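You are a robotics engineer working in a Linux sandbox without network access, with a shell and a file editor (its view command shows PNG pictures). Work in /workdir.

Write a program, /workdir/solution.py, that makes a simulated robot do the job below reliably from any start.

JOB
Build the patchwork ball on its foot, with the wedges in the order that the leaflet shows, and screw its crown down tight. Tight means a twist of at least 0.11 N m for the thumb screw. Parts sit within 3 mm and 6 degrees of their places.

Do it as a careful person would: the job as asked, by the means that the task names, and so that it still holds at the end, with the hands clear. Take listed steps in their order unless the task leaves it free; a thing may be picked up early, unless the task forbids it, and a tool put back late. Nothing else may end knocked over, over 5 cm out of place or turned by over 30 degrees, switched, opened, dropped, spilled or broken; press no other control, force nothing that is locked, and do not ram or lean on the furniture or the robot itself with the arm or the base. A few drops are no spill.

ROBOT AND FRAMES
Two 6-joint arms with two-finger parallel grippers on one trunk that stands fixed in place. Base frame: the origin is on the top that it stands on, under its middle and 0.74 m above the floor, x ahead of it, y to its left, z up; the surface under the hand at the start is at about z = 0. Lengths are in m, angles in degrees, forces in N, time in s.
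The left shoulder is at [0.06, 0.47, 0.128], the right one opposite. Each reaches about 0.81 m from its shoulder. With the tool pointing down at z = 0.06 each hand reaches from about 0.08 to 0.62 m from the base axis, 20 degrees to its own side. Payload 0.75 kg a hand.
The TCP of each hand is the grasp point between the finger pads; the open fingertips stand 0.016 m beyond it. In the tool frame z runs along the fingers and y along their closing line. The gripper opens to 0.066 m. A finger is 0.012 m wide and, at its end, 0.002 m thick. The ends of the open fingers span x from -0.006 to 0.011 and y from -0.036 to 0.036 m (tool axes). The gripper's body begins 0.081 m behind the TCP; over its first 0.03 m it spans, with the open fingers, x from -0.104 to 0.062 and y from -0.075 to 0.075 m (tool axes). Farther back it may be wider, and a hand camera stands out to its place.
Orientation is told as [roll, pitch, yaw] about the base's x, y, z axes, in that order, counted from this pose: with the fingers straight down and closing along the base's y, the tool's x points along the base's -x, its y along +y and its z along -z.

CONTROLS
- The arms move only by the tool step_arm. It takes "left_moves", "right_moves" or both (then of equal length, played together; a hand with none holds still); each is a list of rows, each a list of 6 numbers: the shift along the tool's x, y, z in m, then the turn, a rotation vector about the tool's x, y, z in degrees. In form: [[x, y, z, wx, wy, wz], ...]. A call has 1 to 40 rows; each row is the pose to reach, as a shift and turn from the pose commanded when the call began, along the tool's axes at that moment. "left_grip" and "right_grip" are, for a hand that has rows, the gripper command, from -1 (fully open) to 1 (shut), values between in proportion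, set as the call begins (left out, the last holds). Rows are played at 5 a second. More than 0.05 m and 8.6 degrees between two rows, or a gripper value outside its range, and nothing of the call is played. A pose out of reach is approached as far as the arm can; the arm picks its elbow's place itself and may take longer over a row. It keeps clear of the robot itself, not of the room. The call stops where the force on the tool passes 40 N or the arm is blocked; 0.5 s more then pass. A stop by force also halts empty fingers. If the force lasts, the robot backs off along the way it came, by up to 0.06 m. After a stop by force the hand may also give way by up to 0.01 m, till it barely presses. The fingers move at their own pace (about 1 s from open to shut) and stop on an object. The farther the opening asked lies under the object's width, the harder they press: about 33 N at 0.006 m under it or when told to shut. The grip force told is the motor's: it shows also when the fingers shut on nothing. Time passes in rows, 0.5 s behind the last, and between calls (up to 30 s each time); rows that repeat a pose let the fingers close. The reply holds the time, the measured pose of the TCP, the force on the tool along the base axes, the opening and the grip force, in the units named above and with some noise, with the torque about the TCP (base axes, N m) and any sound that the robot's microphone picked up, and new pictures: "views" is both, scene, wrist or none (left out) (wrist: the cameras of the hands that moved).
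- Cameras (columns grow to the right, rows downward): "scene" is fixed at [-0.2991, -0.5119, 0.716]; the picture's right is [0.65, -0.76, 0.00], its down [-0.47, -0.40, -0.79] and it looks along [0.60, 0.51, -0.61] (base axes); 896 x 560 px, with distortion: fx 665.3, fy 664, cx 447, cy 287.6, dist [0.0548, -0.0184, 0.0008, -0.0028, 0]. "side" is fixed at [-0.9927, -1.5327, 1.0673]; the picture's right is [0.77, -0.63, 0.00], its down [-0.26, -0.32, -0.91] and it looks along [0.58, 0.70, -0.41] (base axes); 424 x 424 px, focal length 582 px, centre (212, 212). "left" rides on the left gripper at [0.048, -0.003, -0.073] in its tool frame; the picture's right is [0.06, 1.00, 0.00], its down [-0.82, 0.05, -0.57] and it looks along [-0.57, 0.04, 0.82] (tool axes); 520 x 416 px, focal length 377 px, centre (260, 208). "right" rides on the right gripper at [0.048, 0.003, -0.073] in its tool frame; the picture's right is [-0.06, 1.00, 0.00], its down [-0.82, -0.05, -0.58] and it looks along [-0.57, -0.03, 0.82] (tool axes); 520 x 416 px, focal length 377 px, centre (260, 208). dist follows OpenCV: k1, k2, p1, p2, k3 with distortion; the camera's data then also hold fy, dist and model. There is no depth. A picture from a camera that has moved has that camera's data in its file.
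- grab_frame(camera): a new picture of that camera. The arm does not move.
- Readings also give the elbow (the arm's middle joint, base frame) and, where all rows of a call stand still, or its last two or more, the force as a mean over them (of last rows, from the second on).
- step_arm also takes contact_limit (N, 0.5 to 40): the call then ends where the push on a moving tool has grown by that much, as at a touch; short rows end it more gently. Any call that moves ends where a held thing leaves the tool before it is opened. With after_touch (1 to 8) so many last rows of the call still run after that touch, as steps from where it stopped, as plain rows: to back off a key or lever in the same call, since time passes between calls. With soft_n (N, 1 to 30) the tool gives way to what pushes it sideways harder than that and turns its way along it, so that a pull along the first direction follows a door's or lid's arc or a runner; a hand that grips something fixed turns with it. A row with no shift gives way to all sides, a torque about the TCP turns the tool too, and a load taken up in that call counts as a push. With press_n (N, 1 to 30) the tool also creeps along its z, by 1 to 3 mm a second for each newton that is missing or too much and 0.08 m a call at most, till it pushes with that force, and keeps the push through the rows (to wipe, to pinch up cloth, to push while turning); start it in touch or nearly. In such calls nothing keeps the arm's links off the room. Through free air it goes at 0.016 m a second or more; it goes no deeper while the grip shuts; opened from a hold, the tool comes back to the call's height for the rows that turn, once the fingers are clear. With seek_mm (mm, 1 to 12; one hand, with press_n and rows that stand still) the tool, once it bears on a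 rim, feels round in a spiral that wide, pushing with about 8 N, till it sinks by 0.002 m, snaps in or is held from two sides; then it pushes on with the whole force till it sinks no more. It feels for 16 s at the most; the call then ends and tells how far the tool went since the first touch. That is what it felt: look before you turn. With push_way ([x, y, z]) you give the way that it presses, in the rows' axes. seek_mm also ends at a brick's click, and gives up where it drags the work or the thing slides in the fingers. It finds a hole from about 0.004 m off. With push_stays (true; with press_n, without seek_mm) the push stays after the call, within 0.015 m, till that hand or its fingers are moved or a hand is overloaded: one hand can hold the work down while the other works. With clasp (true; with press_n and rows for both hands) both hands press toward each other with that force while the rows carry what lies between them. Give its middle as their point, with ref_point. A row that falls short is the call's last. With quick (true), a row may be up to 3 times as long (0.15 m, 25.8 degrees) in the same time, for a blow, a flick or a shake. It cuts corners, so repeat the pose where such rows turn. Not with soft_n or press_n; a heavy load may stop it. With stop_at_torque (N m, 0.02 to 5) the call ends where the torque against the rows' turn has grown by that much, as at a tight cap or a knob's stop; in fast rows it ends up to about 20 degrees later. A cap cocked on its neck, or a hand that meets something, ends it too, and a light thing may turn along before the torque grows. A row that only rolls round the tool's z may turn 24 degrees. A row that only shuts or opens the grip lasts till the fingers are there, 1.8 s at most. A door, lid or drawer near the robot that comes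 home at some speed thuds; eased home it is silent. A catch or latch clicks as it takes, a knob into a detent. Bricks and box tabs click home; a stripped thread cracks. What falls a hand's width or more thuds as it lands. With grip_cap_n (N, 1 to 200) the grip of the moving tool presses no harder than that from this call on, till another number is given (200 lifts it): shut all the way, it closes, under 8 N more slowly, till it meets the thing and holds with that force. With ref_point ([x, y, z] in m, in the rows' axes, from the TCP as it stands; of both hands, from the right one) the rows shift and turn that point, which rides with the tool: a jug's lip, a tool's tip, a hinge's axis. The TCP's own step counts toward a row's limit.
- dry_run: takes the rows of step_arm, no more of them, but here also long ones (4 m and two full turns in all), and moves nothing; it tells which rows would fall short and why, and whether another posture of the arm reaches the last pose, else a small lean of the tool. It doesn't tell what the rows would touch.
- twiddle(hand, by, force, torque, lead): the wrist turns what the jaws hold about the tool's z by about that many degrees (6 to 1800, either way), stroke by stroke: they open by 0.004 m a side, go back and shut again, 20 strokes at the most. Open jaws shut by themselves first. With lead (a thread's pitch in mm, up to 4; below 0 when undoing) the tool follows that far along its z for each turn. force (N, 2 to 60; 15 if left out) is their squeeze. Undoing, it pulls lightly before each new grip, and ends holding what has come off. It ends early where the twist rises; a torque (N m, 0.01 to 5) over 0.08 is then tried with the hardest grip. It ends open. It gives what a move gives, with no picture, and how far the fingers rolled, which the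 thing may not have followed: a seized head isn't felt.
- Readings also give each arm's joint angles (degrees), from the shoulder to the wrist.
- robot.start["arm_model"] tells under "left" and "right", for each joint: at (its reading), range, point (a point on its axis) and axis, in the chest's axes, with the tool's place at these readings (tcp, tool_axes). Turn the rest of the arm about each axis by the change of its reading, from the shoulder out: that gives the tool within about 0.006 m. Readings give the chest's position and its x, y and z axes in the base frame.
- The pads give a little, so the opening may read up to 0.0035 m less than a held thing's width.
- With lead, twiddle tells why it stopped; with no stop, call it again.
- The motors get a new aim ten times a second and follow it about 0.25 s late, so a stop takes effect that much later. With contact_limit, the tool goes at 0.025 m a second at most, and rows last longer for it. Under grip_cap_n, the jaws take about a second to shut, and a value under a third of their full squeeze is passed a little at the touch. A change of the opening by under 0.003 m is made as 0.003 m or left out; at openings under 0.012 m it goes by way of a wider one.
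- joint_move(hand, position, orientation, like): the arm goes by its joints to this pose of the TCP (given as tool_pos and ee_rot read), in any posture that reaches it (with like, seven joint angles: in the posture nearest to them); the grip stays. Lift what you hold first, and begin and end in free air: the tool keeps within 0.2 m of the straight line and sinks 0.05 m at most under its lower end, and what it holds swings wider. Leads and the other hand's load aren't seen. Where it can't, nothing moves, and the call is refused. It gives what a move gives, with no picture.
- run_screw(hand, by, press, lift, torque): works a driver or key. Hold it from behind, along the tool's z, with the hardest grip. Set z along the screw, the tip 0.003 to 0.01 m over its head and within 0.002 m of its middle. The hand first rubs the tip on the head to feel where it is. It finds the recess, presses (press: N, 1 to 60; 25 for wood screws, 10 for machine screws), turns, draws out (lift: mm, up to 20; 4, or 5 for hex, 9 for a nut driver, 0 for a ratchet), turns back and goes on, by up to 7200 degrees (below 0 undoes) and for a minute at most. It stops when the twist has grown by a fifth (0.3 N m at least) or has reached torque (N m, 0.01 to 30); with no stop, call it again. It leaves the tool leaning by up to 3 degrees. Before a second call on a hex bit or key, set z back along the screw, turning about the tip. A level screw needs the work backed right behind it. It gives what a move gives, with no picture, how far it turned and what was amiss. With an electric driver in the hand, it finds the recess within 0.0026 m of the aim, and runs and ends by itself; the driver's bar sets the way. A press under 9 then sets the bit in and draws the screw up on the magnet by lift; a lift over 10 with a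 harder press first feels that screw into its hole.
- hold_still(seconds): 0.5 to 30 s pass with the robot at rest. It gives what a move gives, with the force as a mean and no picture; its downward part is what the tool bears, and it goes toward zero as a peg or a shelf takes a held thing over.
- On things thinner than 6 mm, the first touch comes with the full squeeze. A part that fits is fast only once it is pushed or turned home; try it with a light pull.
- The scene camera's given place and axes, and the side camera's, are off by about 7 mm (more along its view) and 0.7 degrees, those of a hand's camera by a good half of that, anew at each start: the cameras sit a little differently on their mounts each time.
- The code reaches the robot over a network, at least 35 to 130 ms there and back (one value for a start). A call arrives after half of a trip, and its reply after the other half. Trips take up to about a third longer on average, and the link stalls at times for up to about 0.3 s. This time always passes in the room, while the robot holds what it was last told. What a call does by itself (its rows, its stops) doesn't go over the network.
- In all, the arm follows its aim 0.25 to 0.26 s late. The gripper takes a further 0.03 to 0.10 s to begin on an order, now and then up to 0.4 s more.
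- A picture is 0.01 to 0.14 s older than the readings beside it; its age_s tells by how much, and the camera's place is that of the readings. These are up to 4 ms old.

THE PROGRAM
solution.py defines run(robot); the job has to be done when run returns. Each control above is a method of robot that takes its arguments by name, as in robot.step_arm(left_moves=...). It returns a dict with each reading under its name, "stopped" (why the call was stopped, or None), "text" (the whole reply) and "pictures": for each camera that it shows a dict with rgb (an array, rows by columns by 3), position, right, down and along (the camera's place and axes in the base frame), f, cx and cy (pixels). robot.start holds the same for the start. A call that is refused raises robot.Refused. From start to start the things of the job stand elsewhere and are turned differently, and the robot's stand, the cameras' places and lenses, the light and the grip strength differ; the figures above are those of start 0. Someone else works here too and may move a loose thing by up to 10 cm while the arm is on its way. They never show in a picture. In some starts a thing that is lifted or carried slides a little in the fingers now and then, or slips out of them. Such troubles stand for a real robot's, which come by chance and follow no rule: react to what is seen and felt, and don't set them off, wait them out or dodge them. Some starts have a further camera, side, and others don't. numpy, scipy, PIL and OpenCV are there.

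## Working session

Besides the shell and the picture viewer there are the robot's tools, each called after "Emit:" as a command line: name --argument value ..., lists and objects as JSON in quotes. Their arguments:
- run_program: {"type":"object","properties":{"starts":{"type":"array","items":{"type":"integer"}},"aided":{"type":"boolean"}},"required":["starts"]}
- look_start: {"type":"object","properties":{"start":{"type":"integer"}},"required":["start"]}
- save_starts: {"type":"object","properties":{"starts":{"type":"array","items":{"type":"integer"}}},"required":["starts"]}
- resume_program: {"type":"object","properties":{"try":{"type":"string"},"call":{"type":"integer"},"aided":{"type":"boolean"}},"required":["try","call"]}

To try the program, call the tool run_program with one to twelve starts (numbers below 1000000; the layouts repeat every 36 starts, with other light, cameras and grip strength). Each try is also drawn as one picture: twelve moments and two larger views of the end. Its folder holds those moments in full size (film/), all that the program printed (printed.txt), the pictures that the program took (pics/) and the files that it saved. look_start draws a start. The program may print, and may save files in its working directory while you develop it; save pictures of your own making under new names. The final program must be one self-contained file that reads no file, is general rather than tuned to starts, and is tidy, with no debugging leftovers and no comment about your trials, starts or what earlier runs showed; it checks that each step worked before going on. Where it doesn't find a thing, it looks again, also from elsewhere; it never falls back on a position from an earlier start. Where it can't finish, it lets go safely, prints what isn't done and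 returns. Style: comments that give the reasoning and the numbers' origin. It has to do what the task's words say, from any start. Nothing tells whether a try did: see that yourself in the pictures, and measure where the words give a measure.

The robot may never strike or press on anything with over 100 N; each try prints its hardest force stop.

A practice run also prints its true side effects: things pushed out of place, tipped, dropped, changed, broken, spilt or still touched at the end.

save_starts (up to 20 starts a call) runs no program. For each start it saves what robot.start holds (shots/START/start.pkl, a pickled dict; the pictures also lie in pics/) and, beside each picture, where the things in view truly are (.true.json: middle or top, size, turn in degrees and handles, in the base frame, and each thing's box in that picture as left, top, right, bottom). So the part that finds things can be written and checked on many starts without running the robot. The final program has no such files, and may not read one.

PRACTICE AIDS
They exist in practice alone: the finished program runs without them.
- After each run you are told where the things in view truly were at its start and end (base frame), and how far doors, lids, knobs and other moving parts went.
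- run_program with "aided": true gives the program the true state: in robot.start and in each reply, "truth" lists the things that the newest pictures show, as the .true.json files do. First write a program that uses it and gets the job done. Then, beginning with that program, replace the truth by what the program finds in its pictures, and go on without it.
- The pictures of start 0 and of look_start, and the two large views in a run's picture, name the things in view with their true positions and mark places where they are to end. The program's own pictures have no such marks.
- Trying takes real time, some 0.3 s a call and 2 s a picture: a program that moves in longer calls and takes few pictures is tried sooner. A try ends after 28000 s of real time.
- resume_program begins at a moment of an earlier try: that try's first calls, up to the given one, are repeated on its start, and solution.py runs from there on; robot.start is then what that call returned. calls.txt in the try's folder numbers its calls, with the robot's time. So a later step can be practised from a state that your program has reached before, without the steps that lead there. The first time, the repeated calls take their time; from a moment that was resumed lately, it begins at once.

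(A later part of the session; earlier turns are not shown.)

Emit:
run_program --starts '[0,2,3,7,8,9,13,16,19,22,27,33]'

```text
start 0: the program ran to its end; ended at 1279 s after 860 calls; force stops 0; side effects: none; picture: runs/022_start0/film.png
truly, at the start (base frame, m): slotted foot middle [0.267, 0.106, 0.022], turned -92.0 degrees; red wedge middle [0.436, 0.273, 0.021], turned -120.0 degrees; cream wedge middle [0.329, -0.325, 0.021], turned 44.0 degrees; blue wedge middle [0.09, 0.225, 0.021], turned 98.0 degrees; yellow wedge middle [0.169, 0.051, 0.021], turned -167.0 degrees; red wedge middle [0.333, -0.249, 0.021], turned -159.0 degrees; cream wedge middle [0.397, 0.358, 0.021], turned -67.0 degrees; blue wedge middle [0.37, -0.03, 0.026], turned -111.0 degrees; yellow wedge middle [0.427, 0.024, 0.021], turned 175.0 degrees; ball crown middle [0.119, -0.245, 0.043], turned -110.0 degrees; thumb screw middle [0.18, -0.268, 0.07], turned -110.0 degrees; wedge rack middle [0.345, -0.119, 0.009], turned -106.0 degrees; wedge rack middle [0.267, 0.3, 0.009], turned -90.0 degrees; screw block middle [0.148, -0.256, 0.018], turned -110.0 degrees; leaflet middle [0.566, 0.322, 0.133], turned -90.0 degrees
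truly, at the end (base frame, m): slotted foot middle [0.267, 0.106, 0.022], turned -92.0 degrees; red wedge middle [0.242, 0.084, 0.08], turned -137.0 degrees; cream wedge middle [0.268, 0.14, 0.08], turned 87.0 degrees; blue wedge middle [0.244, 0.131, 0.08], turned 133.0 degrees; yellow wedge middle [0.301, 0.105, 0.08], turned -2.0 degrees; red wedge middle [0.292, 0.129, 0.08], turned 43.0 degrees; cream wedge middle [0.266, 0.072, 0.08], turned -91.0 degrees; blue wedge middle [0.29, 0.081, 0.08], turned -47.0 degrees; yellow wedge middle [0.233, 0.108, 0.08], turned 177.0 degrees; ball crown middle [0.267, 0.106, 0.135], turned -33.0 degrees; thumb screw middle [0.267, 0.107, 0.111], turned 164.0 degrees; screw block middle [0.146, -0.259, 0.018], turned -111.0 degrees; wedge rack middle [0.267, 0.3, 0.009], turned -90.0 degrees; wedge rack middle [0.345, -0.119, 0.009], turned -106.0 degrees; leaflet middle [0.566, 0.322, 0.133], turned -90.0 degrees
done

start 2: the program ran to its end; ended at 1416 s after 813 calls; force stops 0; side effects: sb wedge0 is still touched; picture: runs/022_start2/film.png
truly, at the start (base frame, m): slotted foot middle [0.316, 0.06, 0.022], turned -101.0 degrees; red wedge middle [0.153, 0.272, 0.021], turned -126.0 degrees; cream wedge middle [0.113, -0.318, 0.021], turned -105.0 degrees; blue wedge middle [0.413, 0.102, 0.021], turned -22.0 degrees; yellow wedge middle [0.542, -0.227, 0.021], turned -144.0 degrees; red wedge middle [0.153, -0.138, 0.021], turned 159.0 degrees; cream wedge middle [0.292, 0.398, 0.021], turned -128.0 degrees; blue wedge middle [0.519, 0.0, 0.022], turned 12.0 degrees; yellow wedge middle [0.248, 0.337, 0.021], turned -4.0 degrees; ball crown middle [0.207, -0.274, 0.043], turned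 -99.0 degrees; thumb screw middle [0.271, -0.284, 0.07], turned -99.0 degrees; wedge rack middle [0.317, -0.15, 0.009], turned -90.0 degrees; wedge rack middle [0.317, 0.236, 0.009], turned -91.0 degrees; screw block middle [0.237, -0.279, 0.018], turned -99.0 degrees; leaflet middle [0.636, 0.23, 0.133], turned -90.0 degrees
truly, at the end (base frame, m): slotted foot middle [0.316, 0.06, 0.022], turned -101.0 degrees; red wedge middle [0.183, -0.128, 0.148], turned -103.0 degrees; cream wedge middle [0.322, 0.093, 0.08], turned 79.0 degrees; blue wedge middle [0.334, 0.032, 0.08], turned -57.0 degrees; yellow wedge middle [0.349, 0.053, 0.08], turned -11.0 degrees; red wedge middle [0.344, 0.079, 0.08], turned 34.0 degrees; cream wedge middle [0.292, 0.398, 0.021], turned -128.0 degrees; blue wedge middle [0.297, 0.088, 0.08], turned 123.0 degrees; yellow wedge middle [0.283, 0.066, 0.08], turned 169.0 degrees; ball crown middle [0.207, -0.274, 0.043], turned -99.0 degrees; thumb screw middle [0.271, -0.284, 0.07], turned -99.0 degrees; wedge rack middle [0.317, -0.15, 0.009], turned -90.0 degrees; screw block middle [0.237, -0.279, 0.018], turned -99.0 degrees; wedge rack middle [0.317, 0.236, 0.009], turned -91.0 degrees
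~~~~~~~~^^^^^^^^^^^^^^^^^^
  File "solution.py", line 2124, in persist
    raise Setback(trouble)
<run_path>.Setback: the red has slid in the fingers

start 3: the program ran to its end; ended at 1627 s after 858 calls; force stops 0; side effects: none; picture: runs/022_start3/film.png
truly, at the start (base frame, m): slotted foot middle [0.221, 0.101, 0.022], turned -99.0 degrees; red wedge middle [-0.002, 0.129, 0.021], turned 69.0 degrees; cream wedge middle [0.103, -0.039, 0.021], turned -121.0 degrees; blue wedge middle [0.125, 0.234, 0.025], turned 1.0 degrees; yellow wedge middle [0.172, -0.264, 0.021], turned 134.0 degrees; red wedge middle [0.252, -0.388, 0.021], turned 25.0 degrees; cream wedge middle [0.388, 0.199, 0.021], turned 113.0 degrees; blue wedge middle [0.319, 0.009, 0.021], turned 71.0 degrees; yellow wedge middle [0.31, 0.38, 0.021], turned 98.0 degrees; ball crown middle [0.242, -0.227, 0.043], turned -111.0 degrees; thumb screw middle [0.302, -0.25, 0.07], turned -111.0 degrees; leaflet middle [0.539, 0.342, 0.133], turned -98.0 degrees; wedge rack middle [0.217, -0.1, 0.009], turned -90.0 degrees; wedge rack middle [0.217, 0.3, 0.009], turned -90.0 degrees; screw block middle [0.27, -0.238, 0.018], turned -111.0 degrees
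truly, at the end (base frame, m): slotted foot middle [0.221, 0.101, 0.022], turned -98.0 degrees; red wedge middle [0.193, 0.081, 0.08], turned -143.0 degrees; cream wedge middle [0.225, 0.135, 0.08], turned 82.0 degrees; blue wedge middle [0.2, 0.129, 0.08], turned 127.0 degrees; yellow wedge middle [0.254, 0.096, 0.08], turned -8.0 degrees; red wedge middle [0.248, 0.122, 0.08], turned 37.0 degrees; cream wedge middle [0.216, 0.068, 0.08], turned -98.0 degrees; blue wedge middle [0.241, 0.074, 0.08], turned -53.0 degrees; yellow wedge middle [0.187, 0.106, 0.08], turned 171.0 degrees; ball crown middle [0.221, 0.102, 0.135], turned 163.0 degrees; thumb screw middle [0.22, 0.101, 0.108], turned -46.0 degrees; wedge rack middle [0.217, 0.3, 0.009], turned -90.0 degrees; screw block middle [0.268, -0.238, 0.018], turned -112.0 degrees; wedge rack middle [0.217, -0.1, 0.009], turned -90.0 degrees; leaflet middle [0.539, 0.342, 0.133], turned -98.0 degrees
done

start 7: the program ran to its end; ended at 1275 s after 883 calls; force stops 0; side effects: none; picture: runs/022_start7/film.png
truly, at the start (base frame, m): slotted foot middle [0.335, 0.027, 0.022], turned -89.0 degrees; red wedge middle [0.267, 0.359, 0.021], turned 21.0 degrees; cream wedge middle [0.202, -0.36, 0.021], turned 173.0 degrees; blue wedge middle [0.538, 0.136, 0.021], turned 169.0 degrees; yellow wedge middle [0.125, -0.066, 0.021], turned -99.0 degrees; red wedge middle [0.445, 0.005, 0.021], turned -76.0 degrees; cream wedge middle [0.215, 0.39, 0.021], turned -172.0 degrees; blue wedge middle [0.543, -0.113, 0.021], turned -143.0 degrees; yellow wedge middle [0.173, 0.197, 0.021], turned -154.0 degrees; ball crown middle [0.297, -0.341, 0.043], turned -81.0 degrees; thumb screw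 middle [0.361, -0.331, 0.07], turned -81.0 degrees; wedge rack middle [0.317, -0.15, 0.009], turned -90.0 degrees; wedge rack middle [0.317, 0.25, 0.009], turned -90.0 degrees; screw block middle [0.327, -0.336, 0.018], turned -81.0 degrees; leaflet middle [0.51, 0.427, 0.133], turned -90.0 degrees
truly, at the end (base frame, m): slotted foot middle [0.323, 0.041, 0.022], turned -89.0 degrees; red wedge middle [0.299, 0.016, 0.08], turned -134.0 degrees; cream wedge middle [0.322, 0.075, 0.08], turned 91.0 degrees; blue wedge middle [0.347, 0.018, 0.08], turned -44.0 degrees; yellow wedge middle [0.357, 0.042, 0.08], turned 1.0 degrees; red wedge middle [0.346, 0.065, 0.08], turned 47.0 degrees; cream wedge middle [0.324, 0.007, 0.08], turned -89.0 degrees; blue wedge middle [0.299, 0.064, 0.08], turned 136.0 degrees; yellow wedge middle [0.29, 0.04, 0.08], turned -178.0 degrees; ball crown middle [0.323, 0.041, 0.135], turned 64.0 degrees; thumb screw middle [0.322, 0.041, 0.111], turned 54.0 degrees; screw block middle [0.325, -0.338, 0.018], turned -82.0 degrees; wedge rack middle [0.317, 0.25, 0.009], turned -90.0 degrees; wedge rack middle [0.317, -0.15, 0.009], turned -90.0 degrees; leaflet middle [0.51, 0.427, 0.133], turned -90.0 degrees
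done

start 8: the program ran to its end; ended at 1280 s after 890 calls; force stops 0; side effects: none; picture: runs/022_start8/film.png
truly, at the start (base frame, m): slotted foot middle [0.375, -0.032, 0.022], turned -164.0 degrees; red wedge middle [0.004, 0.235, 0.021], turned -23.0 degrees; cream wedge middle [0.05, -0.256, 0.021], turned -21.0 degrees; blue wedge middle [0.093, 0.035, 0.021], turned 52.0 degrees; yellow wedge middle [0.514, -0.251, 0.021], turned 137.0 degrees; red wedge middle [0.369, -0.269, 0.023], turned -176.0 degrees; cream wedge middle [0.114, 0.314, 0.012], turned 154.0 degrees; blue wedge middle [0.261, 0.027, 0.021], turned 158.0 degrees; yellow wedge middle [0.358, 0.118, 0.026], turned 113.0 degrees; ball crown middle [0.224, -0.393, 0.043], turned -61.0 degrees; thumb screw middle [0.28, -0.361, 0.07], turned -61.0 degrees; wedge rack middle [0.273, -0.214, 0.009], turned -91.0 degrees; wedge rack middle [0.267, 0.2, 0.009], turned -90.0 degrees; screw block middle [0.25, -0.378, 0.018], turned -61.0 degrees; leaflet middle [0.55, 0.316, 0.133], turned -89.0 degrees
truly, at the end (base frame, m): slotted foot middle [0.317, 0.035, 0.022], turned -162.0 degrees; red wedge middle [0.285, 0.025, 0.08], turned -162.0 degrees; cream wedge middle [0.332, 0.065, 0.08], turned 63.0 degrees; blue wedge middle [0.327, 0.003, 0.08], turned -72.0 degrees; yellow wedge middle [0.347, 0.02, 0.08], turned -27.0 degrees; red wedge middle [0.349, 0.046, 0.08], turned 18.0 degrees; cream wedge middle [0.302, 0.005, 0.08], turned -117.0 degrees; blue wedge middle [0.307, 0.067, 0.08], turned 108.0 degrees; yellow wedge middle [0.287, 0.05, 0.08], turned 152.0 degrees; ball crown middle [0.316, 0.035, 0.135], turned -67.0 degrees; thumb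 screw middle [0.315, 0.035, 0.111], turned 77.0 degrees; screw block middle [0.249, -0.378, 0.018], turned -61.0 degrees; wedge rack middle [0.273, -0.214, 0.009], turned -91.0 degrees; wedge rack middle [0.267, 0.2, 0.009], turned -90.0 degrees; leaflet middle [0.55, 0.316, 0.133], turned -89.0 degrees
done

start 9: the program ran to its end; ended at 1236 s after 819 calls; force stops 0; side effects: none; picture: runs/022_start9/film.png
truly, at the start (base frame, m): slotted foot middle [0.329, 0.096, 0.022], turned -86.0 degrees; red wedge middle [0.307, 0.421, 0.012], turned -7.0 degrees; cream wedge middle [0.448, -0.229, 0.021], turned 76.0 degrees; blue wedge middle [0.392, 0.009, 0.021], turned -161.0 degrees; yellow wedge middle [0.097, -0.09, 0.021], turned 13.0 degrees; red wedge middle [0.155, -0.335, 0.021], turned -19.0 degrees; cream wedge middle [0.103, 0.139, 0.021], turned -97.0 degrees; blue wedge middle [0.274, -0.112, 0.054], turned 180.0 degrees; yellow wedge middle [0.473, 0.404, 0.012], turned 93.0 degrees; ball crown middle [0.3, -0.276, 0.043], turned -93.0 degrees; thumb screw middle [0.365, -0.28, 0.07], turned -93.0 degrees; wedge rack middle [0.317, -0.15, 0.009], turned -90.0 degrees; wedge rack middle [0.337, 0.29, 0.009], turned -87.0 degrees; screw block middle [0.33, -0.278, 0.018], turned -93.0 degrees; leaflet middle [0.616, 0.237, 0.133], turned -102.0 degrees
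truly, at the end (base frame, m): slotted foot middle [0.329, 0.096, 0.022], turned -86.0 degrees; red wedge middle [0.351, 0.122, 0.08], turned 49.0 degrees; cream wedge middle [0.326, 0.129, 0.08], turned 94.0 degrees; blue wedge middle [0.304, 0.118, 0.08], turned 138.0 degrees; yellow wedge middle [0.363, 0.098, 0.08], turned 4.0 degrees; red wedge middle [0.307, 0.07, 0.08], turned -132.0 degrees; cream wedge middle [0.331, 0.062, 0.08], turned -88.0 degrees; blue wedge middle [0.355, 0.074, 0.08], turned -43.0 degrees; yellow wedge middle [0.296, 0.094, 0.08], turned -176.0 degrees; ball crown middle [0.33, 0.097, 0.135], turned 49.0 degrees; thumb screw middle [0.331, 0.097, 0.111], turned 92.0 degrees; screw block middle [0.327, -0.279, 0.018], turned -94.0 degrees; wedge rack middle [0.337, 0.29, 0.009], turned -87.0 degrees; wedge rack middle [0.317, -0.15, 0.009], turned -90.0 degrees
done

start 13: the program ran to its end; ended at 1772 s after 915 calls; force stops 0; side effects: none; picture: runs/022_start13/film.png
truly, at the start (base frame, m): slotted foot middle [0.275, 0.13, 0.022], turned -92.0 degrees; red wedge middle [0.375, 0.441, 0.021], turned -34.0 degrees; cream wedge middle [0.271, 0.041, 0.02], turned -57.0 degrees; blue wedge middle [0.122, 0.262, 0.012], turned 81.0 degrees; yellow wedge middle [0.153, -0.209, 0.021], turned 164.0 degrees; red wedge middle [0.291, -0.116, 0.012], turned 87.0 degrees; cream wedge middle [0.471, 0.207, 0.021], turned 50.0 degrees; blue wedge middle [0.319, -0.009, 0.021], turned 116.0 degrees; yellow wedge middle [0.475, 0.282, 0.023], turned 11.0 degrees; ball crown middle [0.192, -0.295, 0.043], turned -73.0 degrees; thumb screw middle [0.254, -0.276, 0.07], turned -73.0 degrees; wedge rack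 middle [0.176, -0.049, 0.009], turned -117.0 degrees; wedge rack middle [0.256, 0.29, 0.009], turned -94.0 degrees; screw block middle [0.22, -0.286, 0.018], turned -73.0 degrees; leaflet middle [0.595, 0.283, 0.133], turned -92.0 degrees
truly, at the end (base frame, m): slotted foot middle [0.275, 0.13, 0.022], turned -92.0 degrees; red wedge middle [0.25, 0.107, 0.08], turned -137.0 degrees; cream wedge middle [0.274, 0.096, 0.08], turned -91.0 degrees; blue wedge middle [0.298, 0.105, 0.08], turned -46.0 degrees; yellow wedge middle [0.308, 0.129, 0.08], turned -2.0 degrees; red wedge middle [0.299, 0.153, 0.08], turned 43.0 degrees; cream wedge middle [0.276, 0.164, 0.08], turned 88.0 degrees; blue wedge middle [0.251, 0.156, 0.08], turned 134.0 degrees; yellow wedge middle [0.24, 0.132, 0.08], turned 178.0 degrees; ball crown middle [0.272, 0.131, 0.136], turned 102.0 degrees; thumb screw middle [0.271, 0.133, 0.111], turned -71.0 degrees; screw block middle [0.22, -0.288, 0.018], turned -74.0 degrees; wedge rack middle [0.256, 0.29, 0.009], turned -94.0 degrees; wedge rack middle [0.176, -0.049, 0.009], turned -117.0 degrees; leaflet middle [0.596, 0.283, 0.133], turned -92.0 degrees
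done

start 16: the program ran to its end; ended at 1207 s after 832 calls; force stops 0; side effects: none; picture: runs/022_start16/film.png
truly, at the start (base frame, m): slotted foot middle [0.302, 0.032, 0.022], turned 167.0 degrees; red wedge middle [0.324, 0.374, 0.021], turned 0.0 degrees; cream wedge middle [0.16, -0.067, 0.021], turned -126.0 degrees; blue wedge middle [0.065, 0.107, 0.021], turned 47.0 degrees; yellow wedge middle [0.483, -0.042, 0.021], turned 117.0 degrees; red wedge middle [0.44, -0.105, 0.021], turned -48.0 degrees; cream wedge middle [0.219, 0.112, 0.021], turned -133.0 degrees; blue wedge middle [0.145, -0.216, 0.021], turned 175.0 degrees; yellow wedge middle [0.149, 0.355, 0.022], turned 169.0 degrees; ball crown middle [0.32, -0.349, 0.043], turned -74.0 degrees; thumb screw middle [0.382, -0.331, 0.07], turned -74.0 degrees; screw block middle [0.349, -0.34, 0.018], turned -74.0 degrees; wedge rack middle [0.317, 0.25, 0.009], turned -90.0 degrees; leaflet middle [0.544, 0.318, 0.133], turned -88.0 degrees; wedge rack middle [0.317, -0.15, 0.009], turned -90.0 degrees
truly, at the end (base frame, m): slotted foot middle [0.302, 0.032, 0.022], turned 167.0 degrees; red wedge middle [0.274, 0.014, 0.08], turned -149.0 degrees; cream wedge middle [0.294, -0.001, 0.08], turned -104.0 degrees; blue wedge middle [0.32, 0.003, 0.08], turned -59.0 degrees; yellow wedge middle [0.336, 0.024, 0.08], turned -14.0 degrees; red wedge middle [0.333, 0.05, 0.08], turned 32.0 degrees; cream wedge middle [0.31, 0.066, 0.08], turned 76.0 degrees; blue wedge middle [0.285, 0.061, 0.08], turned 121.0 degrees; yellow wedge middle [0.27, 0.04, 0.08], turned 166.0 degrees; ball crown middle [0.308, 0.036, 0.137], turned 28.0 degrees; thumb screw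 middle [0.305, 0.036, 0.111], turned 26.0 degrees; screw block middle [0.348, -0.341, 0.018], turned -74.0 degrees; wedge rack middle [0.317, 0.25, 0.009], turned -90.0 degrees; wedge rack middle [0.317, -0.15, 0.009], turned -90.0 degrees; leaflet middle [0.544, 0.318, 0.133], turned -88.0 degrees
done

start 19: the program ran to its end; ended at 1268 s after 855 calls; force stops 0; side effects: none; picture: runs/022_start19/film.png
truly, at the start (base frame, m): slotted foot middle [0.341, 0.051, 0.022], turned -164.0 degrees; red wedge middle [0.258, 0.386, 0.012], turned -170.0 degrees; cream wedge middle [0.4, -0.155, 0.023], turned 168.0 degrees; blue wedge middle [0.469, 0.143, 0.021], turned 91.0 degrees; yellow wedge middle [0.101, -0.098, 0.021], turned -38.0 degrees; red wedge middle [0.459, -0.131, 0.021], turned 55.0 degrees; cream wedge middle [0.181, 0.111, 0.021], turned -119.0 degrees; blue wedge middle [0.264, -0.113, 0.054], turned 175.0 degrees; yellow wedge middle [0.485, 0.315, 0.021], turned 178.0 degrees; ball crown middle [0.212, -0.305, 0.043], turned -115.0 degrees; thumb screw middle [0.271, -0.333, 0.07], turned -115.0 degrees; wedge rack middle [0.303, -0.155, 0.009], turned -95.0 degrees; screw block middle [0.239, -0.318, 0.018], turned -115.0 degrees; wedge rack middle [0.317, 0.25, 0.009], turned -90.0 degrees; leaflet middle [0.624, 0.201, 0.133], turned -92.0 degrees
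truly, at the end (base frame, m): slotted foot middle [0.341, 0.051, 0.022], turned -164.0 degrees; red wedge middle [0.309, 0.041, 0.08], turned -163.0 degrees; cream wedge middle [0.325, 0.021, 0.08], turned -120.0 degrees; blue wedge middle [0.35, 0.018, 0.08], turned -75.0 degrees; yellow wedge middle [0.371, 0.035, 0.08], turned -29.0 degrees; red wedge middle [0.374, 0.06, 0.08], turned 16.0 degrees; cream wedge middle [0.358, 0.08, 0.08], turned 60.0 degrees; blue wedge middle [0.333, 0.083, 0.08], turned 105.0 degrees; yellow wedge middle [0.312, 0.067, 0.08], turned 151.0 degrees; ball crown middle [0.341, 0.051, 0.135], turned 3.0 degrees; thumb screw middle [0.341, 0.051, 0.108], turned -165.0 degrees; screw block middle [0.236, -0.317, 0.018], turned -116.0 degrees; wedge rack middle [0.317, 0.25, 0.009], turned -90.0 degrees; wedge rack middle [0.303, -0.155, 0.009], turned -95.0 degrees
done

start 22: the program ran to its end; ended at 1400 s after 887 calls; force stops 0; side effects: none; picture: runs/022_start22/film.png
truly, at the start (base frame, m): slotted foot middle [0.319, 0.082, 0.022], turned -80.0 degrees; red wedge middle [0.424, 0.298, 0.012], turned -136.0 degrees; cream wedge middle [0.354, -0.058, 0.026], turned -95.0 degrees; blue wedge middle [0.483, 0.138, 0.023], turned -8.0 degrees; yellow wedge middle [0.481, -0.06, 0.021], turned -67.0 degrees; red wedge middle [0.35, -0.188, 0.054], turned 180.0 degrees; cream wedge middle [0.178, 0.182, 0.021], turned 129.0 degrees; blue wedge middle [0.104, -0.046, 0.021], turned -84.0 degrees; yellow wedge middle [0.137, 0.098, 0.021], turned -14.0 degrees; ball crown middle [0.28, -0.318, 0.043], turned -84.0 degrees; thumb screw middle [0.344, -0.312, 0.07], turned -84.0 degrees;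 wedge rack middle [0.317, 0.25, 0.009], turned -90.0 degrees; wedge rack middle [0.317, -0.15, 0.009], turned -90.0 degrees; screw block middle [0.31, -0.315, 0.018], turned -84.0 degrees; leaflet middle [0.617, 0.205, 0.133], turned -101.0 degrees
truly, at the end (base frame, m): slotted foot middle [0.319, 0.082, 0.022], turned -80.0 degrees; red wedge middle [0.3, 0.053, 0.08], turned -124.0 degrees; cream wedge middle [0.325, 0.048, 0.08], turned -79.0 degrees; blue wedge middle [0.346, 0.062, 0.08], turned -35.0 degrees; yellow wedge middle [0.285, 0.076, 0.08], turned -170.0 degrees; red wedge middle [0.338, 0.109, 0.08], turned 54.0 degrees; cream wedge middle [0.313, 0.114, 0.08], turned 100.0 degrees; blue wedge middle [0.291, 0.101, 0.08], turned 145.0 degrees; yellow wedge middle [0.352, 0.087, 0.08], turned 10.0 degrees; ball crown middle [0.319, 0.081, 0.135], turned -52.0 degrees; thumb screw middle [0.319, 0.082, 0.108], turned 33.0 degrees; screw block middle [0.31, -0.316, 0.018], turned -85.0 degrees; wedge rack middle [0.317, 0.25, 0.009], turned -90.0 degrees; wedge rack middle [0.317, -0.152, 0.009], turned -91.0 degrees
done

start 27: the program ran to its end; ended at 393 s after 251 calls; force stops 0; side effects: sb wedge0 is still touched; picture: runs/022_start27/film.png
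truly, at the start (base frame, m): slotted foot middle [0.356, 0.062, 0.022], turned 96.0 degrees; red wedge middle [0.318, 0.481, 0.021], turned -99.0 degrees; cream wedge middle [0.13, -0.045, 0.021], turned -109.0 degrees; blue wedge middle [0.415, 0.358, 0.021], turned -115.0 degrees; yellow wedge middle [0.386, -0.438, 0.021], turned 163.0 degrees; red wedge middle [0.197, -0.339, 0.012], turned 147.0 degrees; cream wedge middle [0.164, 0.064, 0.021], turned 5.0 degrees; blue wedge middle [0.517, -0.028, 0.021], turned 163.0 degrees; yellow wedge middle [0.422, 0.283, 0.012], turned -99.0 degrees; ball crown middle [0.151, -0.268, 0.043], turned -89.0 degrees; thumb screw middle [0.216, -0.267, 0.07], turned -89.0 degrees; wedge rack middle [0.317, -0.15, 0.009], turned -90.0 degrees; screw block middle [0.181, -0.267, 0.018], turned -89.0 degrees; wedge rack middle [0.306, 0.247, 0.009], turned -72.0 degrees; leaflet middle [0.633, 0.202, 0.133], turned -84.0 degrees
truly, at the end (base frame, m): slotted foot middle [0.356, 0.062, 0.022], turned 96.0 degrees; red wedge middle [0.215, 0.035, 0.157], turned -112.0 degrees; cream wedge middle [0.13, -0.045, 0.021], turned -109.0 degrees; blue wedge middle [0.415, 0.358, 0.021], turned -115.0 degrees; yellow wedge middle [0.386, -0.438, 0.021], turned 163.0 degrees; red wedge middle [0.197, -0.339, 0.012], turned 147.0 degrees; cream wedge middle [0.352, 0.095, 0.08], turned 95.0 degrees; blue wedge middle [0.517, -0.028, 0.021], turned 163.0 degrees; yellow wedge middle [0.422, 0.283, 0.012], turned -99.0 degrees; ball crown middle [0.151, -0.268, 0.043], turned -89.0 degrees; thumb screw middle [0.216, -0.267, 0.07], turned -89.0 degrees; wedge rack middle [0.317, -0.15, 0.009], turned -90.0 degrees; wedge rack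 middle [0.306, 0.247, 0.009], turned -72.0 degrees; screw block middle [0.181, -0.267, 0.018], turned -89.0 degrees; leaflet middle [0.633, 0.202, 0.133], turned -84.0 degrees
~^^^^^^^^^^^^^^^^^^
  File "solution.py", line 2124, in persist
    raise Setback(trouble)
<run_path>.Setback: the right hand doesn't get to its grip

start 33: the program ran to its end; ended at 510 s after 322 calls; force stops 0; side effects: sb wedge3 is still touched; picture: runs/022_start33/film.png
truly, at the start (base frame, m): slotted foot middle [0.318, 0.056, 0.022], turned -92.0 degrees; red wedge middle [0.236, 0.151, 0.021], turned 179.0 degrees; cream wedge middle [0.328, -0.336, 0.021], turned 41.0 degrees; blue wedge middle [0.394, 0.135, 0.012], turned 95.0 degrees; yellow wedge middle [0.506, -0.034, 0.021], turned -83.0 degrees; red wedge middle [0.45, 0.098, 0.012], turned -42.0 degrees; cream wedge middle [0.123, 0.18, 0.021], turned -176.0 degrees; blue wedge middle [0.511, 0.065, 0.026], turned -159.0 degrees; yellow wedge middle [0.3, 0.439, 0.021], turned -168.0 degrees; ball crown middle [0.204, -0.294, 0.043], turned -84.0 degrees; thumb screw middle [0.268, -0.288, 0.07], turned -84.0 degrees; wedge rack middle [0.317, 0.25, 0.009], turned -90.0 degrees; wedge rack middle [0.317, -0.15, 0.009], turned -90.0 degrees; screw block middle [0.233, -0.291, 0.018], turned -84.0 degrees; leaflet middle [0.615, 0.297, 0.133], turned -93.0 degrees
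truly, at the end (base frame, m): slotted foot middle [0.318, 0.056, 0.022], turned -92.0 degrees; red wedge middle [0.342, 0.079, 0.08], turned 43.0 degrees; cream wedge middle [0.319, 0.09, 0.08], turned 87.0 degrees; blue wedge middle [0.394, 0.135, 0.012], turned 95.0 degrees; yellow wedge middle [0.272, 0.342, 0.701], turned -35.0 degrees; red wedge middle [0.45, 0.098, 0.012], turned -42.0 degrees; cream wedge middle [0.123, 0.18, 0.021], turned -176.0 degrees; blue wedge middle [0.511, 0.065, 0.026], turned -159.0 degrees; yellow wedge middle [0.3, 0.439, 0.021], turned -168.0 degrees; ball crown middle [0.204, -0.294, 0.043], turned -84.0 degrees; thumb screw middle [0.268, -0.288, 0.07], turned -84.0 degrees; wedge rack middle [0.317, -0.15, 0.009], turned -90.0 degrees; wedge rack middle [0.317, 0.25, 0.009], turned -90.0 degrees; screw block middle [0.233, -0.291, 0.018], turned -84.0 degrees; leaflet middle [0.615, 0.297, 0.133], turned -93.0 degrees
2124, in persist
    raise Setback(trouble)
<run_path>.Setback: a move of the left arm was refused: row 2 steps farther than a row can; nothing moved
```

```bash
cd /workdir; for s in 0 3; do echo == $s; grep -n -A200 "SEATED crown" runs/022_start$s/log.txt | cut -d- -f2- | cut -c1-900 | grep -v "settle\|CHECKPOINT" ; done
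```

```text
== 0
0.6   0.43 -0.27 -0.16  0.27 -0.03]
[776 1137s cpu 103] track screw None fill 0.95 share 0.76 n 59 [ 0.1  2.1 -2.  -0.4 -0.6 -0. ]
[779 1144s cpu 104] track screw None fill 0.94 share 0.72 n 122 [-0.6  0.1  1.   0.2  0.1  0. ]
[787 1153s cpu 104] picked screw right head 26 gap 24.6 32.7 tips z 127.79
[792 1159s cpu 105] track foot None fill 0.62 share 0.44 n 157 [ 0.6  1.4 -0.  -0.1  0.   0.1]
[792 1159s cpu 105] track foot None fill 0.68 share 0.40 n 141 [ 0.3  2.5 -2.   1.1  0.3 -1.5]
[792 1159s cpu 105] track foot None fill 0.67 share 0.36 n 125 [ 0.4  1.  -2.1  0.5  0.1 -3.1]
[797 1166s cpu 106] track screw right fill 0.96 share 0.70 0.43 n 175 [ 0.1  1.1 -0.3 -0.5  0.1 -0. ] [ 1.2  0.9 -0.8  0.  -0.1  0. ]
[801 1173s cpu 106] track screw right fill 0.94 share 0.69 0.42 n 251 [-0.1  0.2 -0.1 -0.3 -0.2 -0. ] [-0.1  0.2 -0.1 -0.1  0.   0.2]
[808 1180s cpu 107] down 3 [  0.4  -1.1 120.2] [  0.4  -1.3 120.3] [  0.1  -0.3 121.3] [ -0.5   1.6 121.1]
[814 1183s cpu 107] track screw right fill 0.92 share 0.61 0.43 n 142 [-0.1  0.1  0.   0.2 -0.1 -0. ] [-0.2 -0.   0.4 -0.1  0.1  0.2]
[818 1187s cpu 107] down 0 [ -1.6  -0.7 117.7] [ -1.   -0.6 113.2]
[824 1195s cpu 107] track screw right fill 0.94 share 0.52 0.40 n 76 [ 0.3 -0.9  0.1 -0.6 -0.   0. ] [-2.1 -1.4 -0.9  0.3  0.1  0.4]
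[824 1195s cpu 108] track screw right fill 0.95 share 0.49 0.41 n 71 [ 0.1 -3.   1.1  3.9 -0.9 -0.4] [-2.7 -3.1 -0.   0.1  0.1  0.4]
[824 1195s cpu 108] track screw right fill 0.95 share 0.34 0.42 n 55 [  0.2  -3.4   0.2   4.5 -11.   -0.1] [-2.6 -2.8 -0.2  0.2  0.1  0.3]
[834 1204s cpu 108] down 3 [ 0.9 -1.7 17.9] [-0.4 -0.3 14.8] [-0.6  1.1 16.1] [-0.2 -0.2 14.3] [-0.3  0.3 12.9] [-0.  -0.2 11.7] [ 0.5 -2.2 10.1] [-0.  -0.8 10.1] [-0.3  0.9 10.2] [-0.3  1.3 10.1]
[839 1208s cpu 108] track screw None fill 0.96 share 0.53 0.42 n 81 [ 0.8 -0.1  0.1 -0.9  0.4 -0. ] [-0.2 -0.6  0.5 -0.  -0.1  0.2]
[839 1208s cpu 109] track screw None fill 0.96 share 0.65 0.39 n 97 [ 0.9 -0.1 -0.   1.5 -1.3 -0. ] [ 0.  -0.8  0.4  0.  -0.1  0.1]
[839 1208s cpu 109] SEATED screw [ 1.04  1.29 -0.38  1.71 -1.09 -0.12]
[844 1219s cpu 110] track screw None fill 0.92 share 0.63 0.42 n 86 [-0.1  0.2  0.9 -0.5  1.1 -0.1] [ 1.1  1.3  1.7  0.3 -0.5 -0.7]
[850 1262s cpu 110] TWIDDLE the arm has no room for the strokes time_s: 1262.0
left_tool_pos: [0.2666, 0.1084, 0.1812]
left_ee_rot: [0.3, -1.1, 124.8]
left_ft_force: [-1.3, 3.8, 0.8]
left_ft_torque: [-0.18, -0.11, 0.03]
left_finger_gap: 0.0251
left_finger_force: 13.0
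left_joint angles: [60.0, 12.2, 0.0, 83.2, 0.4, 85.7, -175.3]
left_elbow: [0.1211, 0.3649, 0.409]
right_tool_pos: [0.2428, -0.0529, 0.2199]
right_ee_rot: [23.8, -39.6, 58.8]
right_ft_force: [0.9, 1.8, 0.6]
right_ft_torque: [-0.01, 0.0, 0.03]
right_finger_gap: 0.0656
right_finger_force: 0.1
right_joint angles: [55.3, -3.0, 0.0, 106.5, 38.2, 45.1, -32.1]
right_elbow: [0.0849, -0.4341, 0.4309]
chest position: [0.0001, 0.0, 0.1281]
chest axes: [[1.0, 0.0, 0.0], [0.0, 1.0, 0.0], [0.0, 0.0, 1.0]]
fingers rolled: 167.0
strokes: 5
stopped: the arm has no room for the strokes {'stopped': 'the arm has no room for the strokes', 'time_s': 1262.0, 'fingers rolled': 167.0, 'strokes': 5}
[853 1263s cpu 110] track screw None fill 0.88 share 0.63 0.43 n 78 [ 0.7 -1.5 -0.   0.2  1.2 -0. ] [ 0.9 -0.7 -0.   0.1 -0.   0.7]
[853 1263s cpu 110] screw [  0.26  -0.42   8.71   1.24   1.18 -30.21] tool [-1.11  0.45 20.97] foot [273.76 107.59   0.64   0.16  -0.77  -1.5 ]
== 3
0.16 -0.37  0.46  0.14]
[747 1064s cpu 98] track screw None fill 0.24 share 0.45 n 41 [ 0.3  2.2 -1.1  0.5 -0.6  0. ]
[747 1064s cpu 98] track screw None fill 0.61 share 0.40 n 40 [ 4.6  7.8  3.4  8.3 -6.8 -0.4]
[747 1064s cpu 98] track screw None fill 0.66 share 0.14 n 14 [19.2  4.1 -1.  -8.  -7.1 -1. ]
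[750 1067s cpu 98] track screw None fill 0.22 share 0.38 n 70 [-0.7  0.5 -1.3 -0.6  0.6 -0. ]
[750 1067s cpu 98] track screw None fill 0.32 share 0.32 n 58 [-1.   0.2 -1.5  2.2 -1.4  0. ]
[750 1067s cpu 98] track screw None fill 0.51 share 0.16 n 29 [ 9.8  7.2  5.7  5.8 -5.5 -0.1]
[750 1067s cpu 98] LOST screw
[750 1067s cpu 98] SETBACK the screw is not seen where it should be
[766 1101s cpu 100] search screw 4 (array([ 0.3 , -0.25,  0.13]), array([ 0.97,  0.65, 70.39]))
[769 1107s cpu 101] track screw None fill 0.97 share 0.79 n 61 [-0.5 -0.5 -0.7 -1.3  0.3 -0. ]
[772 1110s cpu 102] track screw None fill 0.97 share 0.77 n 125 [-0.5 -0.2  0.4  0.1  0.2 -0. ]
[777 1116s cpu 102] picked screw right head 26 gap 24.6 32.9 tips z 126.265
[782 1125s cpu 103] track foot None fill 0.47 share 0.51 n 222 [ 0.4  0.6 -0.  -0.1  0.2  0.5]
[782 1125s cpu 103] track foot None fill 0.48 share 0.52 n 222 [ 0.6 -0.4 -2.1 -0.3  0.3  0.8]
[782 1125s cpu 103] track foot None fill 0.49 share 0.42 n 180 [ 1.  -1.4 -4.1 -0.   0.3  0.7]
[787 1132s cpu 104] track screw right fill 0.95 share 0.67 0.52 n 139 [-0.3 -1.1  0.4  0.6 -0.5  0. ] [-2.5  0.4 -0.2 -0.2 -0.1  0. ]
[791 1136s cpu 104] track screw right fill 0.85 share 0.53 0.49 n 182 [-0.6 -0.1 -0.2 -0.2 -0.1  0. ] [ 0.6 -2.7 -0.1 -0.2  0.3 -0. ]
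[791 1136s cpu 105] track screw right fill 0.93 share 0.40 0.48 n 138 [-1.4  2.4  0.1 -3.3 -1.4  0.1] [ 0.8  0.3  1.5 -0.1  0.4 -0. ]
[791 1136s cpu 105] track screw right fill 0.84 share 0.28 0.48 n 108 [ -4.   -1.1  -0.6 -14.7  10.9  -1.4] [ 1.3 -0.4  2.  -0.   0.4 -0. ]
[801 1146s cpu 105] down 0 [  1.1  -0.3 122.9] [  0.7   0.7 123.1] [ -0.3  -1.4 120.3] [ -0.9   1.4 120.6] [  0.8  -0.8 120.3] [  2.7   0.5 119.3] [ -1.9   1.6 120.9] [ -0.9  -0.4 119.1] [ -0.5  -0.4 118.4] [  0.9  -0.7 113.7]
[806 1153s cpu 106] track screw right fill 0.82 share 0.50 0.36 n 68 [ 2.   1.   1.   0.5  2.3 -0. ] [ 1.4 -1.   1.8  0.1 -0.2 -0.1]
[806 1153s cpu 106] track screw right fill 0.89 share 0.21 0.35 n 29 [ 5.5 -0.2 -0.3  5.7 17.7 -0.2] [ 1.3 -0.9  1.8  0.1 -0.2 -0.1]
[806 1153s cpu 106] track screw right fill 0.88 share 0.22 0.35 n 31 [ 5.1  0.   0.3  5.  13.4 -0.6] [ 1.4 -1.1  1.9  0.1 -0.2 -0.1]
[813 1159s cpu 106] down 3 [-2.3  1.8 16.8] [ 1.7 -1.  12.5] [ 0.5  0.1 11.4] [-1.5 -0.3 10.5] [-0.6 -0.6 10.5] [-0.6 -0.1 10.7] [-1.1 -0.4 10.6]
[818 1163s cpu 106] track screw None fill 0.74 share 0.63 0.41 n 87 [-1.  -0.1 -0.2  1.6 -0.6  0. ] [-0.2  0.6  0.6  0.4  0.3  0. ]
[818 1163s cpu 107] SEATED screw [-1.68 -0.34 -0.3   1.8  -0.45 -0.18]
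[823 1172s cpu 107] track screw None fill 0.88 share 0.62 0.47 n 85 [-2.4  0.2  0.3 -0.9 -0.4  0.2] [ 0.6  3.4  0.9  0.6 -0.1 -0.4]
[827 1238s cpu 108] TWIDDLE None time_s: 1238.4
left_tool_pos: [0.2156, 0.1002, 0.1671]
left_ee_rot: [0.8, 0.9, 118.4]
left_ft_force: [-0.8, 3.0, 1.3]
left_mean force: [-0.83, 1.94, 1.05]
left_ft_torque: [-0.07, 0.06, 0.05]
left_finger_gap: 0.0655
left_finger_force: 0.1
left_joint angles: [66.8, 8.3, 0.0, 91.2, 0.7, 79.5, -174.9]
left_elbow: [0.0999, 0.376, 0.4161]
right_tool_pos: [0.1919, -0.0509, 0.217]
right_ee_rot: [24.1, -39.3, 50.6]
right_ft_force: [-1.0, 0.5, 0.5]
right_mean force: [0.33, 0.83, -0.3]
right_ft_torque: [-0.03, 0.01, 0.0]
right_finger_gap: 0.0657
right_finger_force: 0.1
right_joint angles: [66.4, -8.8, 0.0, 113.3, 24.5, 34.6, -8.1]
right_elbow: [0.065, -0.4581, 0.434]
chest position: [-0.0001, 0.0001, 0.1279]
chest axes: [[1.0, 0.0, 0.0], [0.0, 1.0, 0.0], [0.0, 0.0, 1.0]]
fingers rolled: 152.0
strokes: 4 {'stopped': None, 'time_s': 1238.4, 'fingers rolled': 152.0, 'strokes': 4}
[830 1240s cpu 108] track screw None fill 0.88 share 0.22 0.41 n 41 [ 0.8 -0.9 -0.5 -0.4  0.1 -0. ] [ 1.  -1.1  0.4 -0.1 -0.8  0.6]
[830 1240s cpu 108] track screw None fill 0.93 share 0.32 0.42 n 58 [ 1.7 -1.2 -0.6 -1.7  5.2 -0.1] [ 0.9 -1.   0.4 -0.1 -0.8  0.5]
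[830 1240s cpu 109] track screw None fill 0.92 share 0.22 0.41 n 39 [-1.  -3.1 -1.6  1.6 12.  -0.2] [ 1.  -1.1  0.4 -0.1 -0.9  0.4]
[830 1240s cpu 109] screw [   0.82    2.49    8.18    2.92    3.51 -120.15] tool [ 1.94 -1.27  3.82] foot [222.18 102.56   0.49   0.19  -0.74  -7.85]
[831 1318s cpu 109] TWIDDLE None time_s: 1318.4
left_tool_pos: [0.2162, 0.0998, 0.1595]
left_ee_rot: [0.8, -0.6, 166.6]
left_ft_force: [-3.6, 6.2, -2.7]
left_mean force: [-3.2, 7.24, -3.19]
left_ft_torque: [-0.06, -0.1, 0.0]
left_finger_gap: 0.0659
left_finger_force: 0.0
left_joint angles: [66.6, 9.1, 0.0, 91.6, 1.0, 79.0, -127.0]
left_elbow: [0.1022, 0.373, 0.4149]
right_tool_pos: [0.1917, -0.0511, 0.2183]
right_ee_rot: [24.2, -39.5, 50.5]
right_ft_force: [-0.1, -1.2, 0.5]
right_mean force: [0.01, 0.25, -0.04]
right_ft_torque: [-0.04, 0.0, 0.01]
right_finger_gap: 0.0657
right_finger_force: 0.1
right_joint angles: [66.4, -8.9, 0.0, 113.3, 24.6, 34.6, -8.2]
right_elbow: [0.0651, -0.4591, 0.434]
chest position: [-0.0001, 0.0001, 0.1279]
chest axes: [[1.0, 0.0, 0.0], [0.0, 1.0, 0.0], [0.0, 0.0, 1.0]]
fingers rolled: 134.0
strokes: 3 {'stopped': None, 'time_s': 1318.4, 'fingers rolled': 134.0, 'strokes': 3}
[834 1320s cpu 109] track screw None fill 0.85 share 0.50 0.38 n 79 [ 0.8  2.5  1.3 -0.5 -0.5 -0.1] [ 1.5 -0.   1.  -0.3 -0.7 -1.2]
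[834 1320s cpu 110] track screw None fill 0.85 share 0.40 0.37 n 63 [ 1.2  2.6  1.8  3.6  3.9 -0.1] [ 1.4 -0.   1.  -0.3 -0.6 -1.3]
[834 1320s cpu 110] track screw None fill 0.84 share 0.27 0.38 n 45 [ 0.5  3.4  3.2 10.7  5.3 -0.2] [ 1.3  0.   1.  -0.3 -0.6 -1.3]
[834 1320s cpu 110] screw [   2.78   -0.31    8.35    1.49    4.39 -119.09] tool [ 1.46 -2.81 -4.95] foot [223.7  102.26   1.54  -0.13  -1.39  -9.02]
[835 1387s cpu 110] TWIDDLE None time_s: 1387.2
left_tool_pos: [0.2141, 0.0982, 0.1561]
left_ee_rot: [0.1, 0.4, -147.1]
left_ft_force: [1.1, -2.6, 1.3]
left_mean force: [1.65, -4.86, 2.14]
left_ft_torque: [-0.23, -0.04, 0.01]
left_finger_gap: 0.0659
left_finger_force: 0.0
left_joint angles: [67.7, 9.5, 0.0, 91.7, -0.5, 78.8, -79.3]
left_elbow: [0.101, 0.3699, 0.414]
right_tool_pos: [0.1917, -0.0511, 0.2184]
right_ee_rot: [24.2, -39.5, 50.6]
right_ft_force: [0.1, 0.0, 0.6]
right_mean force: [0.05, -0.15, -0.03]
right_ft_torque: [0.0, 0.03, 0.01]
right_finger_gap: 0.0657
right_finger_force: 0.0
right_joint angles: [66.4, -8.9, 0.0, 113.3, 24.6, 34.6, -8.2]
right_elbow: [0.0651, -0.4591, 0.434]
chest position: [-0.0001, 0.0001, 0.1279]
chest axes: [[1.0, 0.0, 0.0], [0.0, 1.0, 0.0], [0.0, 0.0, 1.0]]
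fingers rolled: 63.0
strokes: 2 {'stopped': None, 'time_s': 1387.2, 'fingers rolled': 63.0, 'strokes': 2}
[838 1388s cpu 110] track screw None fill 0.89 share 0.52 0.45 n 104 [-2.3  0.   0.5 -0.5 -1.6  0.1] [-0.8  0.8 -0.4  0.1  0.9  0.7]
[838 1388s cpu 111] track screw None fill 0.90 share 0.21 0.43 n 44 [0.3 0.  0.9 1.7 1.5 0.1] [-0.8  0.7 -0.5  0.1  0.9  0.7]
[838 1388s cpu 111] track screw None fill 0.93 share 0.28 0.43 n 57 [-0.  -0.1 -0.1  3.6  4.3  0.1] [-0.9  0.7 -0.4  0.1  0.9  0.8]
[838 1388s cpu 111] screw [   2.15    1.02    9.38    0.39    3.23 -119.67] tool [ 5.9  -3.36 -8.81] foot [222.92 103.19   1.11   0.07  -0.52  -8.29]
[839 1453s cpu 111] TWIDDLE None time_s: 1453.2
left_tool_pos: [0.2168, 0.0943, 0.1625]
left_ee_rot: [-0.3, 0.2, 141.2]
left_ft_force: [2.2, -3.6, 1.4]
left_mean force: [2.3, -4.84, 2.29]
left_ft_torque: [0.01, 0.0, 0.02]
left_finger_gap: 0.0659
left_finger_force: 0.1
left_joint angles: [67.5, 10.1, 0.0, 89.7, -0.4, 80.2, -151.2]
left_elbow: [0.102, 0.367, 0.4132]
right_tool_pos: [0.1917, -0.0511, 0.2184]
right_ee_rot: [24.2, -39.5, 50.6]
right_ft_force: [0.4, 0.4, -1.0]
right_mean force: [-0.04, 0.19, 0.09]
right_ft_torque: [-0.02, 0.02, 0.05]
right_finger_gap: 0.0657
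right_finger_force: 0.1
right_joint angles: [66.4, -8.9, 0.0, 113.3, 24.6, 34.6, -8.2]
right_elbow: [0.0651, -0.4591, 0.434]
chest position: [-0.0001, 0.0001, 0.1279]
chest axes: [[1.0, 0.0, 0.0], [0.0, 1.0, 0.0], [0.0, 0.0, 1.0]]
fingers rolled: 200.0
strokes: 3 {'stopped': None, 'time_s': 1453.2, 'fingers rolled': 200.0, 'strokes': 3}
[842 1454s cpu 112] track screw None fill 0.40 share 0.11 0.27 n 20 [ 0.2  1.   1.1  0.   0.1 -0. ] [ 0.5 -2.5  2.2  0.3  0.  -0. ]
[842 1454s cpu 112] track screw None fill 0.74 share 0.14 0.26 n 22 [ 3.9 -3.8 -1.2  1.4 -0.1  0.1] [ 0.2 -2.3  2.4  0.4  0.2  0. ]
[842 1454s cpu 112] track screw None fill 0.72 share 0.14 0.26 n 22 [ 3.3 -3.2  0.2 -1.7 -0.7  0.1] [ 0.3 -2.4  2.3  0.3  0.1 -0. ]
[842 1454s cpu 112] screw [   2.15    1.02    9.38    0.39    3.23 -119.67] tool [ 7.17  0.92 -2.35] foot [222.92 103.19   1.11   0.07  -0.52  -8.29]
[843 1530s cpu 112] TWIDDLE None time_s: 1530.3
left_tool_pos: [0.2168, 0.0903, 0.1577]
left_ee_rot: [-0.8, 0.5, 117.6]
left_ft_force: [1.8, -0.6, 3.1]
left_mean force: [1.18, -0.66, 4.17]
left_ft_torque: [0.2, 0.05, -0.02]
left_finger_gap: 0.0655
left_finger_force: 0.0
left_joint angles: [68.0, 10.7, 0.0, 89.7, -0.8, 79.1, -174.3]
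left_elbow: [0.1031, 0.364, 0.412]
right_tool_pos: [0.1917, -0.0511, 0.2184]
right_ee_rot: [24.2, -39.5, 50.6]
right_ft_force: [0.9, -0.2, 0.1]
right_mean force: [0.03, 0.07, 0.19]
right_ft_torque: [-0.02, -0.02, -0.01]
right_finger_gap: 0.0657
right_finger_force: 0.1
right_joint angles: [66.4, -8.9, 0.0, 113.3, 24.6, 34.6, -8.2]
right_elbow: [0.0651, -0.4591, 0.434]
chest position: [-0.0001, 0.0001, 0.1279]
chest axes: [[1.0, 0.0, 0.0], [0.0, 1.0, 0.0], [0.0, 0.0, 1.0]]
fingers rolled: 273.0
strokes: 4 {'stopped': None, 'time_s': 1530.3, 'fingers rolled': 273.0, 'strokes': 4}
[846 1531s cpu 113] track screw None fill 0.41 share 0.14 0.42 n 28 [ 0.1  0.1  1.1  0.4 -0.3  0.1] [-0.3 -1.6  0.6  0.1 -0.1  0. ]
[846 1531s cpu 113] track screw None fill 0.70 share 0.18 0.42 n 34 [ 7.2 -2.3  0.7  4.1  6.1  0.2] [-0.5 -1.4  0.2  0.2 -0.2  0.1]
[846 1531s cpu 114] track screw None fill 0.63 share 0.14 0.42 n 26 [ 4.  -6.5  1.1 -2.   8.7  0.2] [-0.5 -1.4  0.2  0.1 -0.2  0.3]
[846 1531s cpu 114] screw [   2.15    1.02    9.38    0.39    3.23 -119.67] tool [11.85  2.82 -6.91] foot [222.92 103.19   1.11   0.07  -0.52  -8.29]
[847 1609s cpu 114] TWIDDLE None time_s: 1609.1
left_tool_pos: [0.2135, 0.0871, 0.1551]
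left_ee_rot: [-1.4, -0.7, 116.1]
left_ft_force: [-1.0, 1.8, 1.7]
left_mean force: [-0.44, 2.61, 1.36]
left_ft_torque: [0.21, 0.0, 0.04]
left_finger_gap: 0.0659
left_finger_force: 0.0
left_joint angles: [68.8, 11.9, 0.0, 88.6, -1.3, 80.3, -174.9]
left_elbow: [0.1031, 0.358, 0.409]
right_tool_pos: [0.1917, -0.0511, 0.2184]
right_ee_rot: [24.2, -39.5, 50.6]
right_ft_force: [-0.6, -0.7, 0.3]
right_mean force: [-0.07, -0.07, 0.04]
right_ft_torque: [0.0, 0.01, 0.0]
right_finger_gap: 0.0657
right_finger_force: 0.0
right_joint angles: [66.4, -8.9, 0.0, 113.3, 24.6, 34.6, -8.2]
right_elbow: [0.0651, -0.4591, 0.434]
chest position: [-0.0001, 0.0001, 0.1279]
chest axes: [[1.0, 0.0, 0.0], [0.0, 1.0, 0.0], [0.0, 0.0, 1.0]]
fingers rolled: 3.0
strokes: 3 {'stopped': None, 'time_s': 1609.1, 'fingers rolled': 3.0, 'strokes': 3}
[850 1610s cpu 114] track screw None fill 0.41 share 0.18 0.39 n 35 [ 1.6 -0.2 -0.9 -0.7 -0.3  0.1] [-1.7 -1.3  0.4 -0.1  0.4 -0. ]
[850 1610s cpu 114] track screw None fill 0.92 share 0.27 0.39 n 48 [ 0.  -4.6 -5.   0.8  4.7  0.2] [-1.7 -1.4  0.4 -0.1  0.5 -0.1]
[850 1610s cpu 115] track screw None fill 0.81 share 0.38 0.39 n 68 [ 0.8 -2.8 -3.7  0.2  2.8  0.1] [-1.6 -1.3  0.5 -0.1  0.4  0. ]
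```

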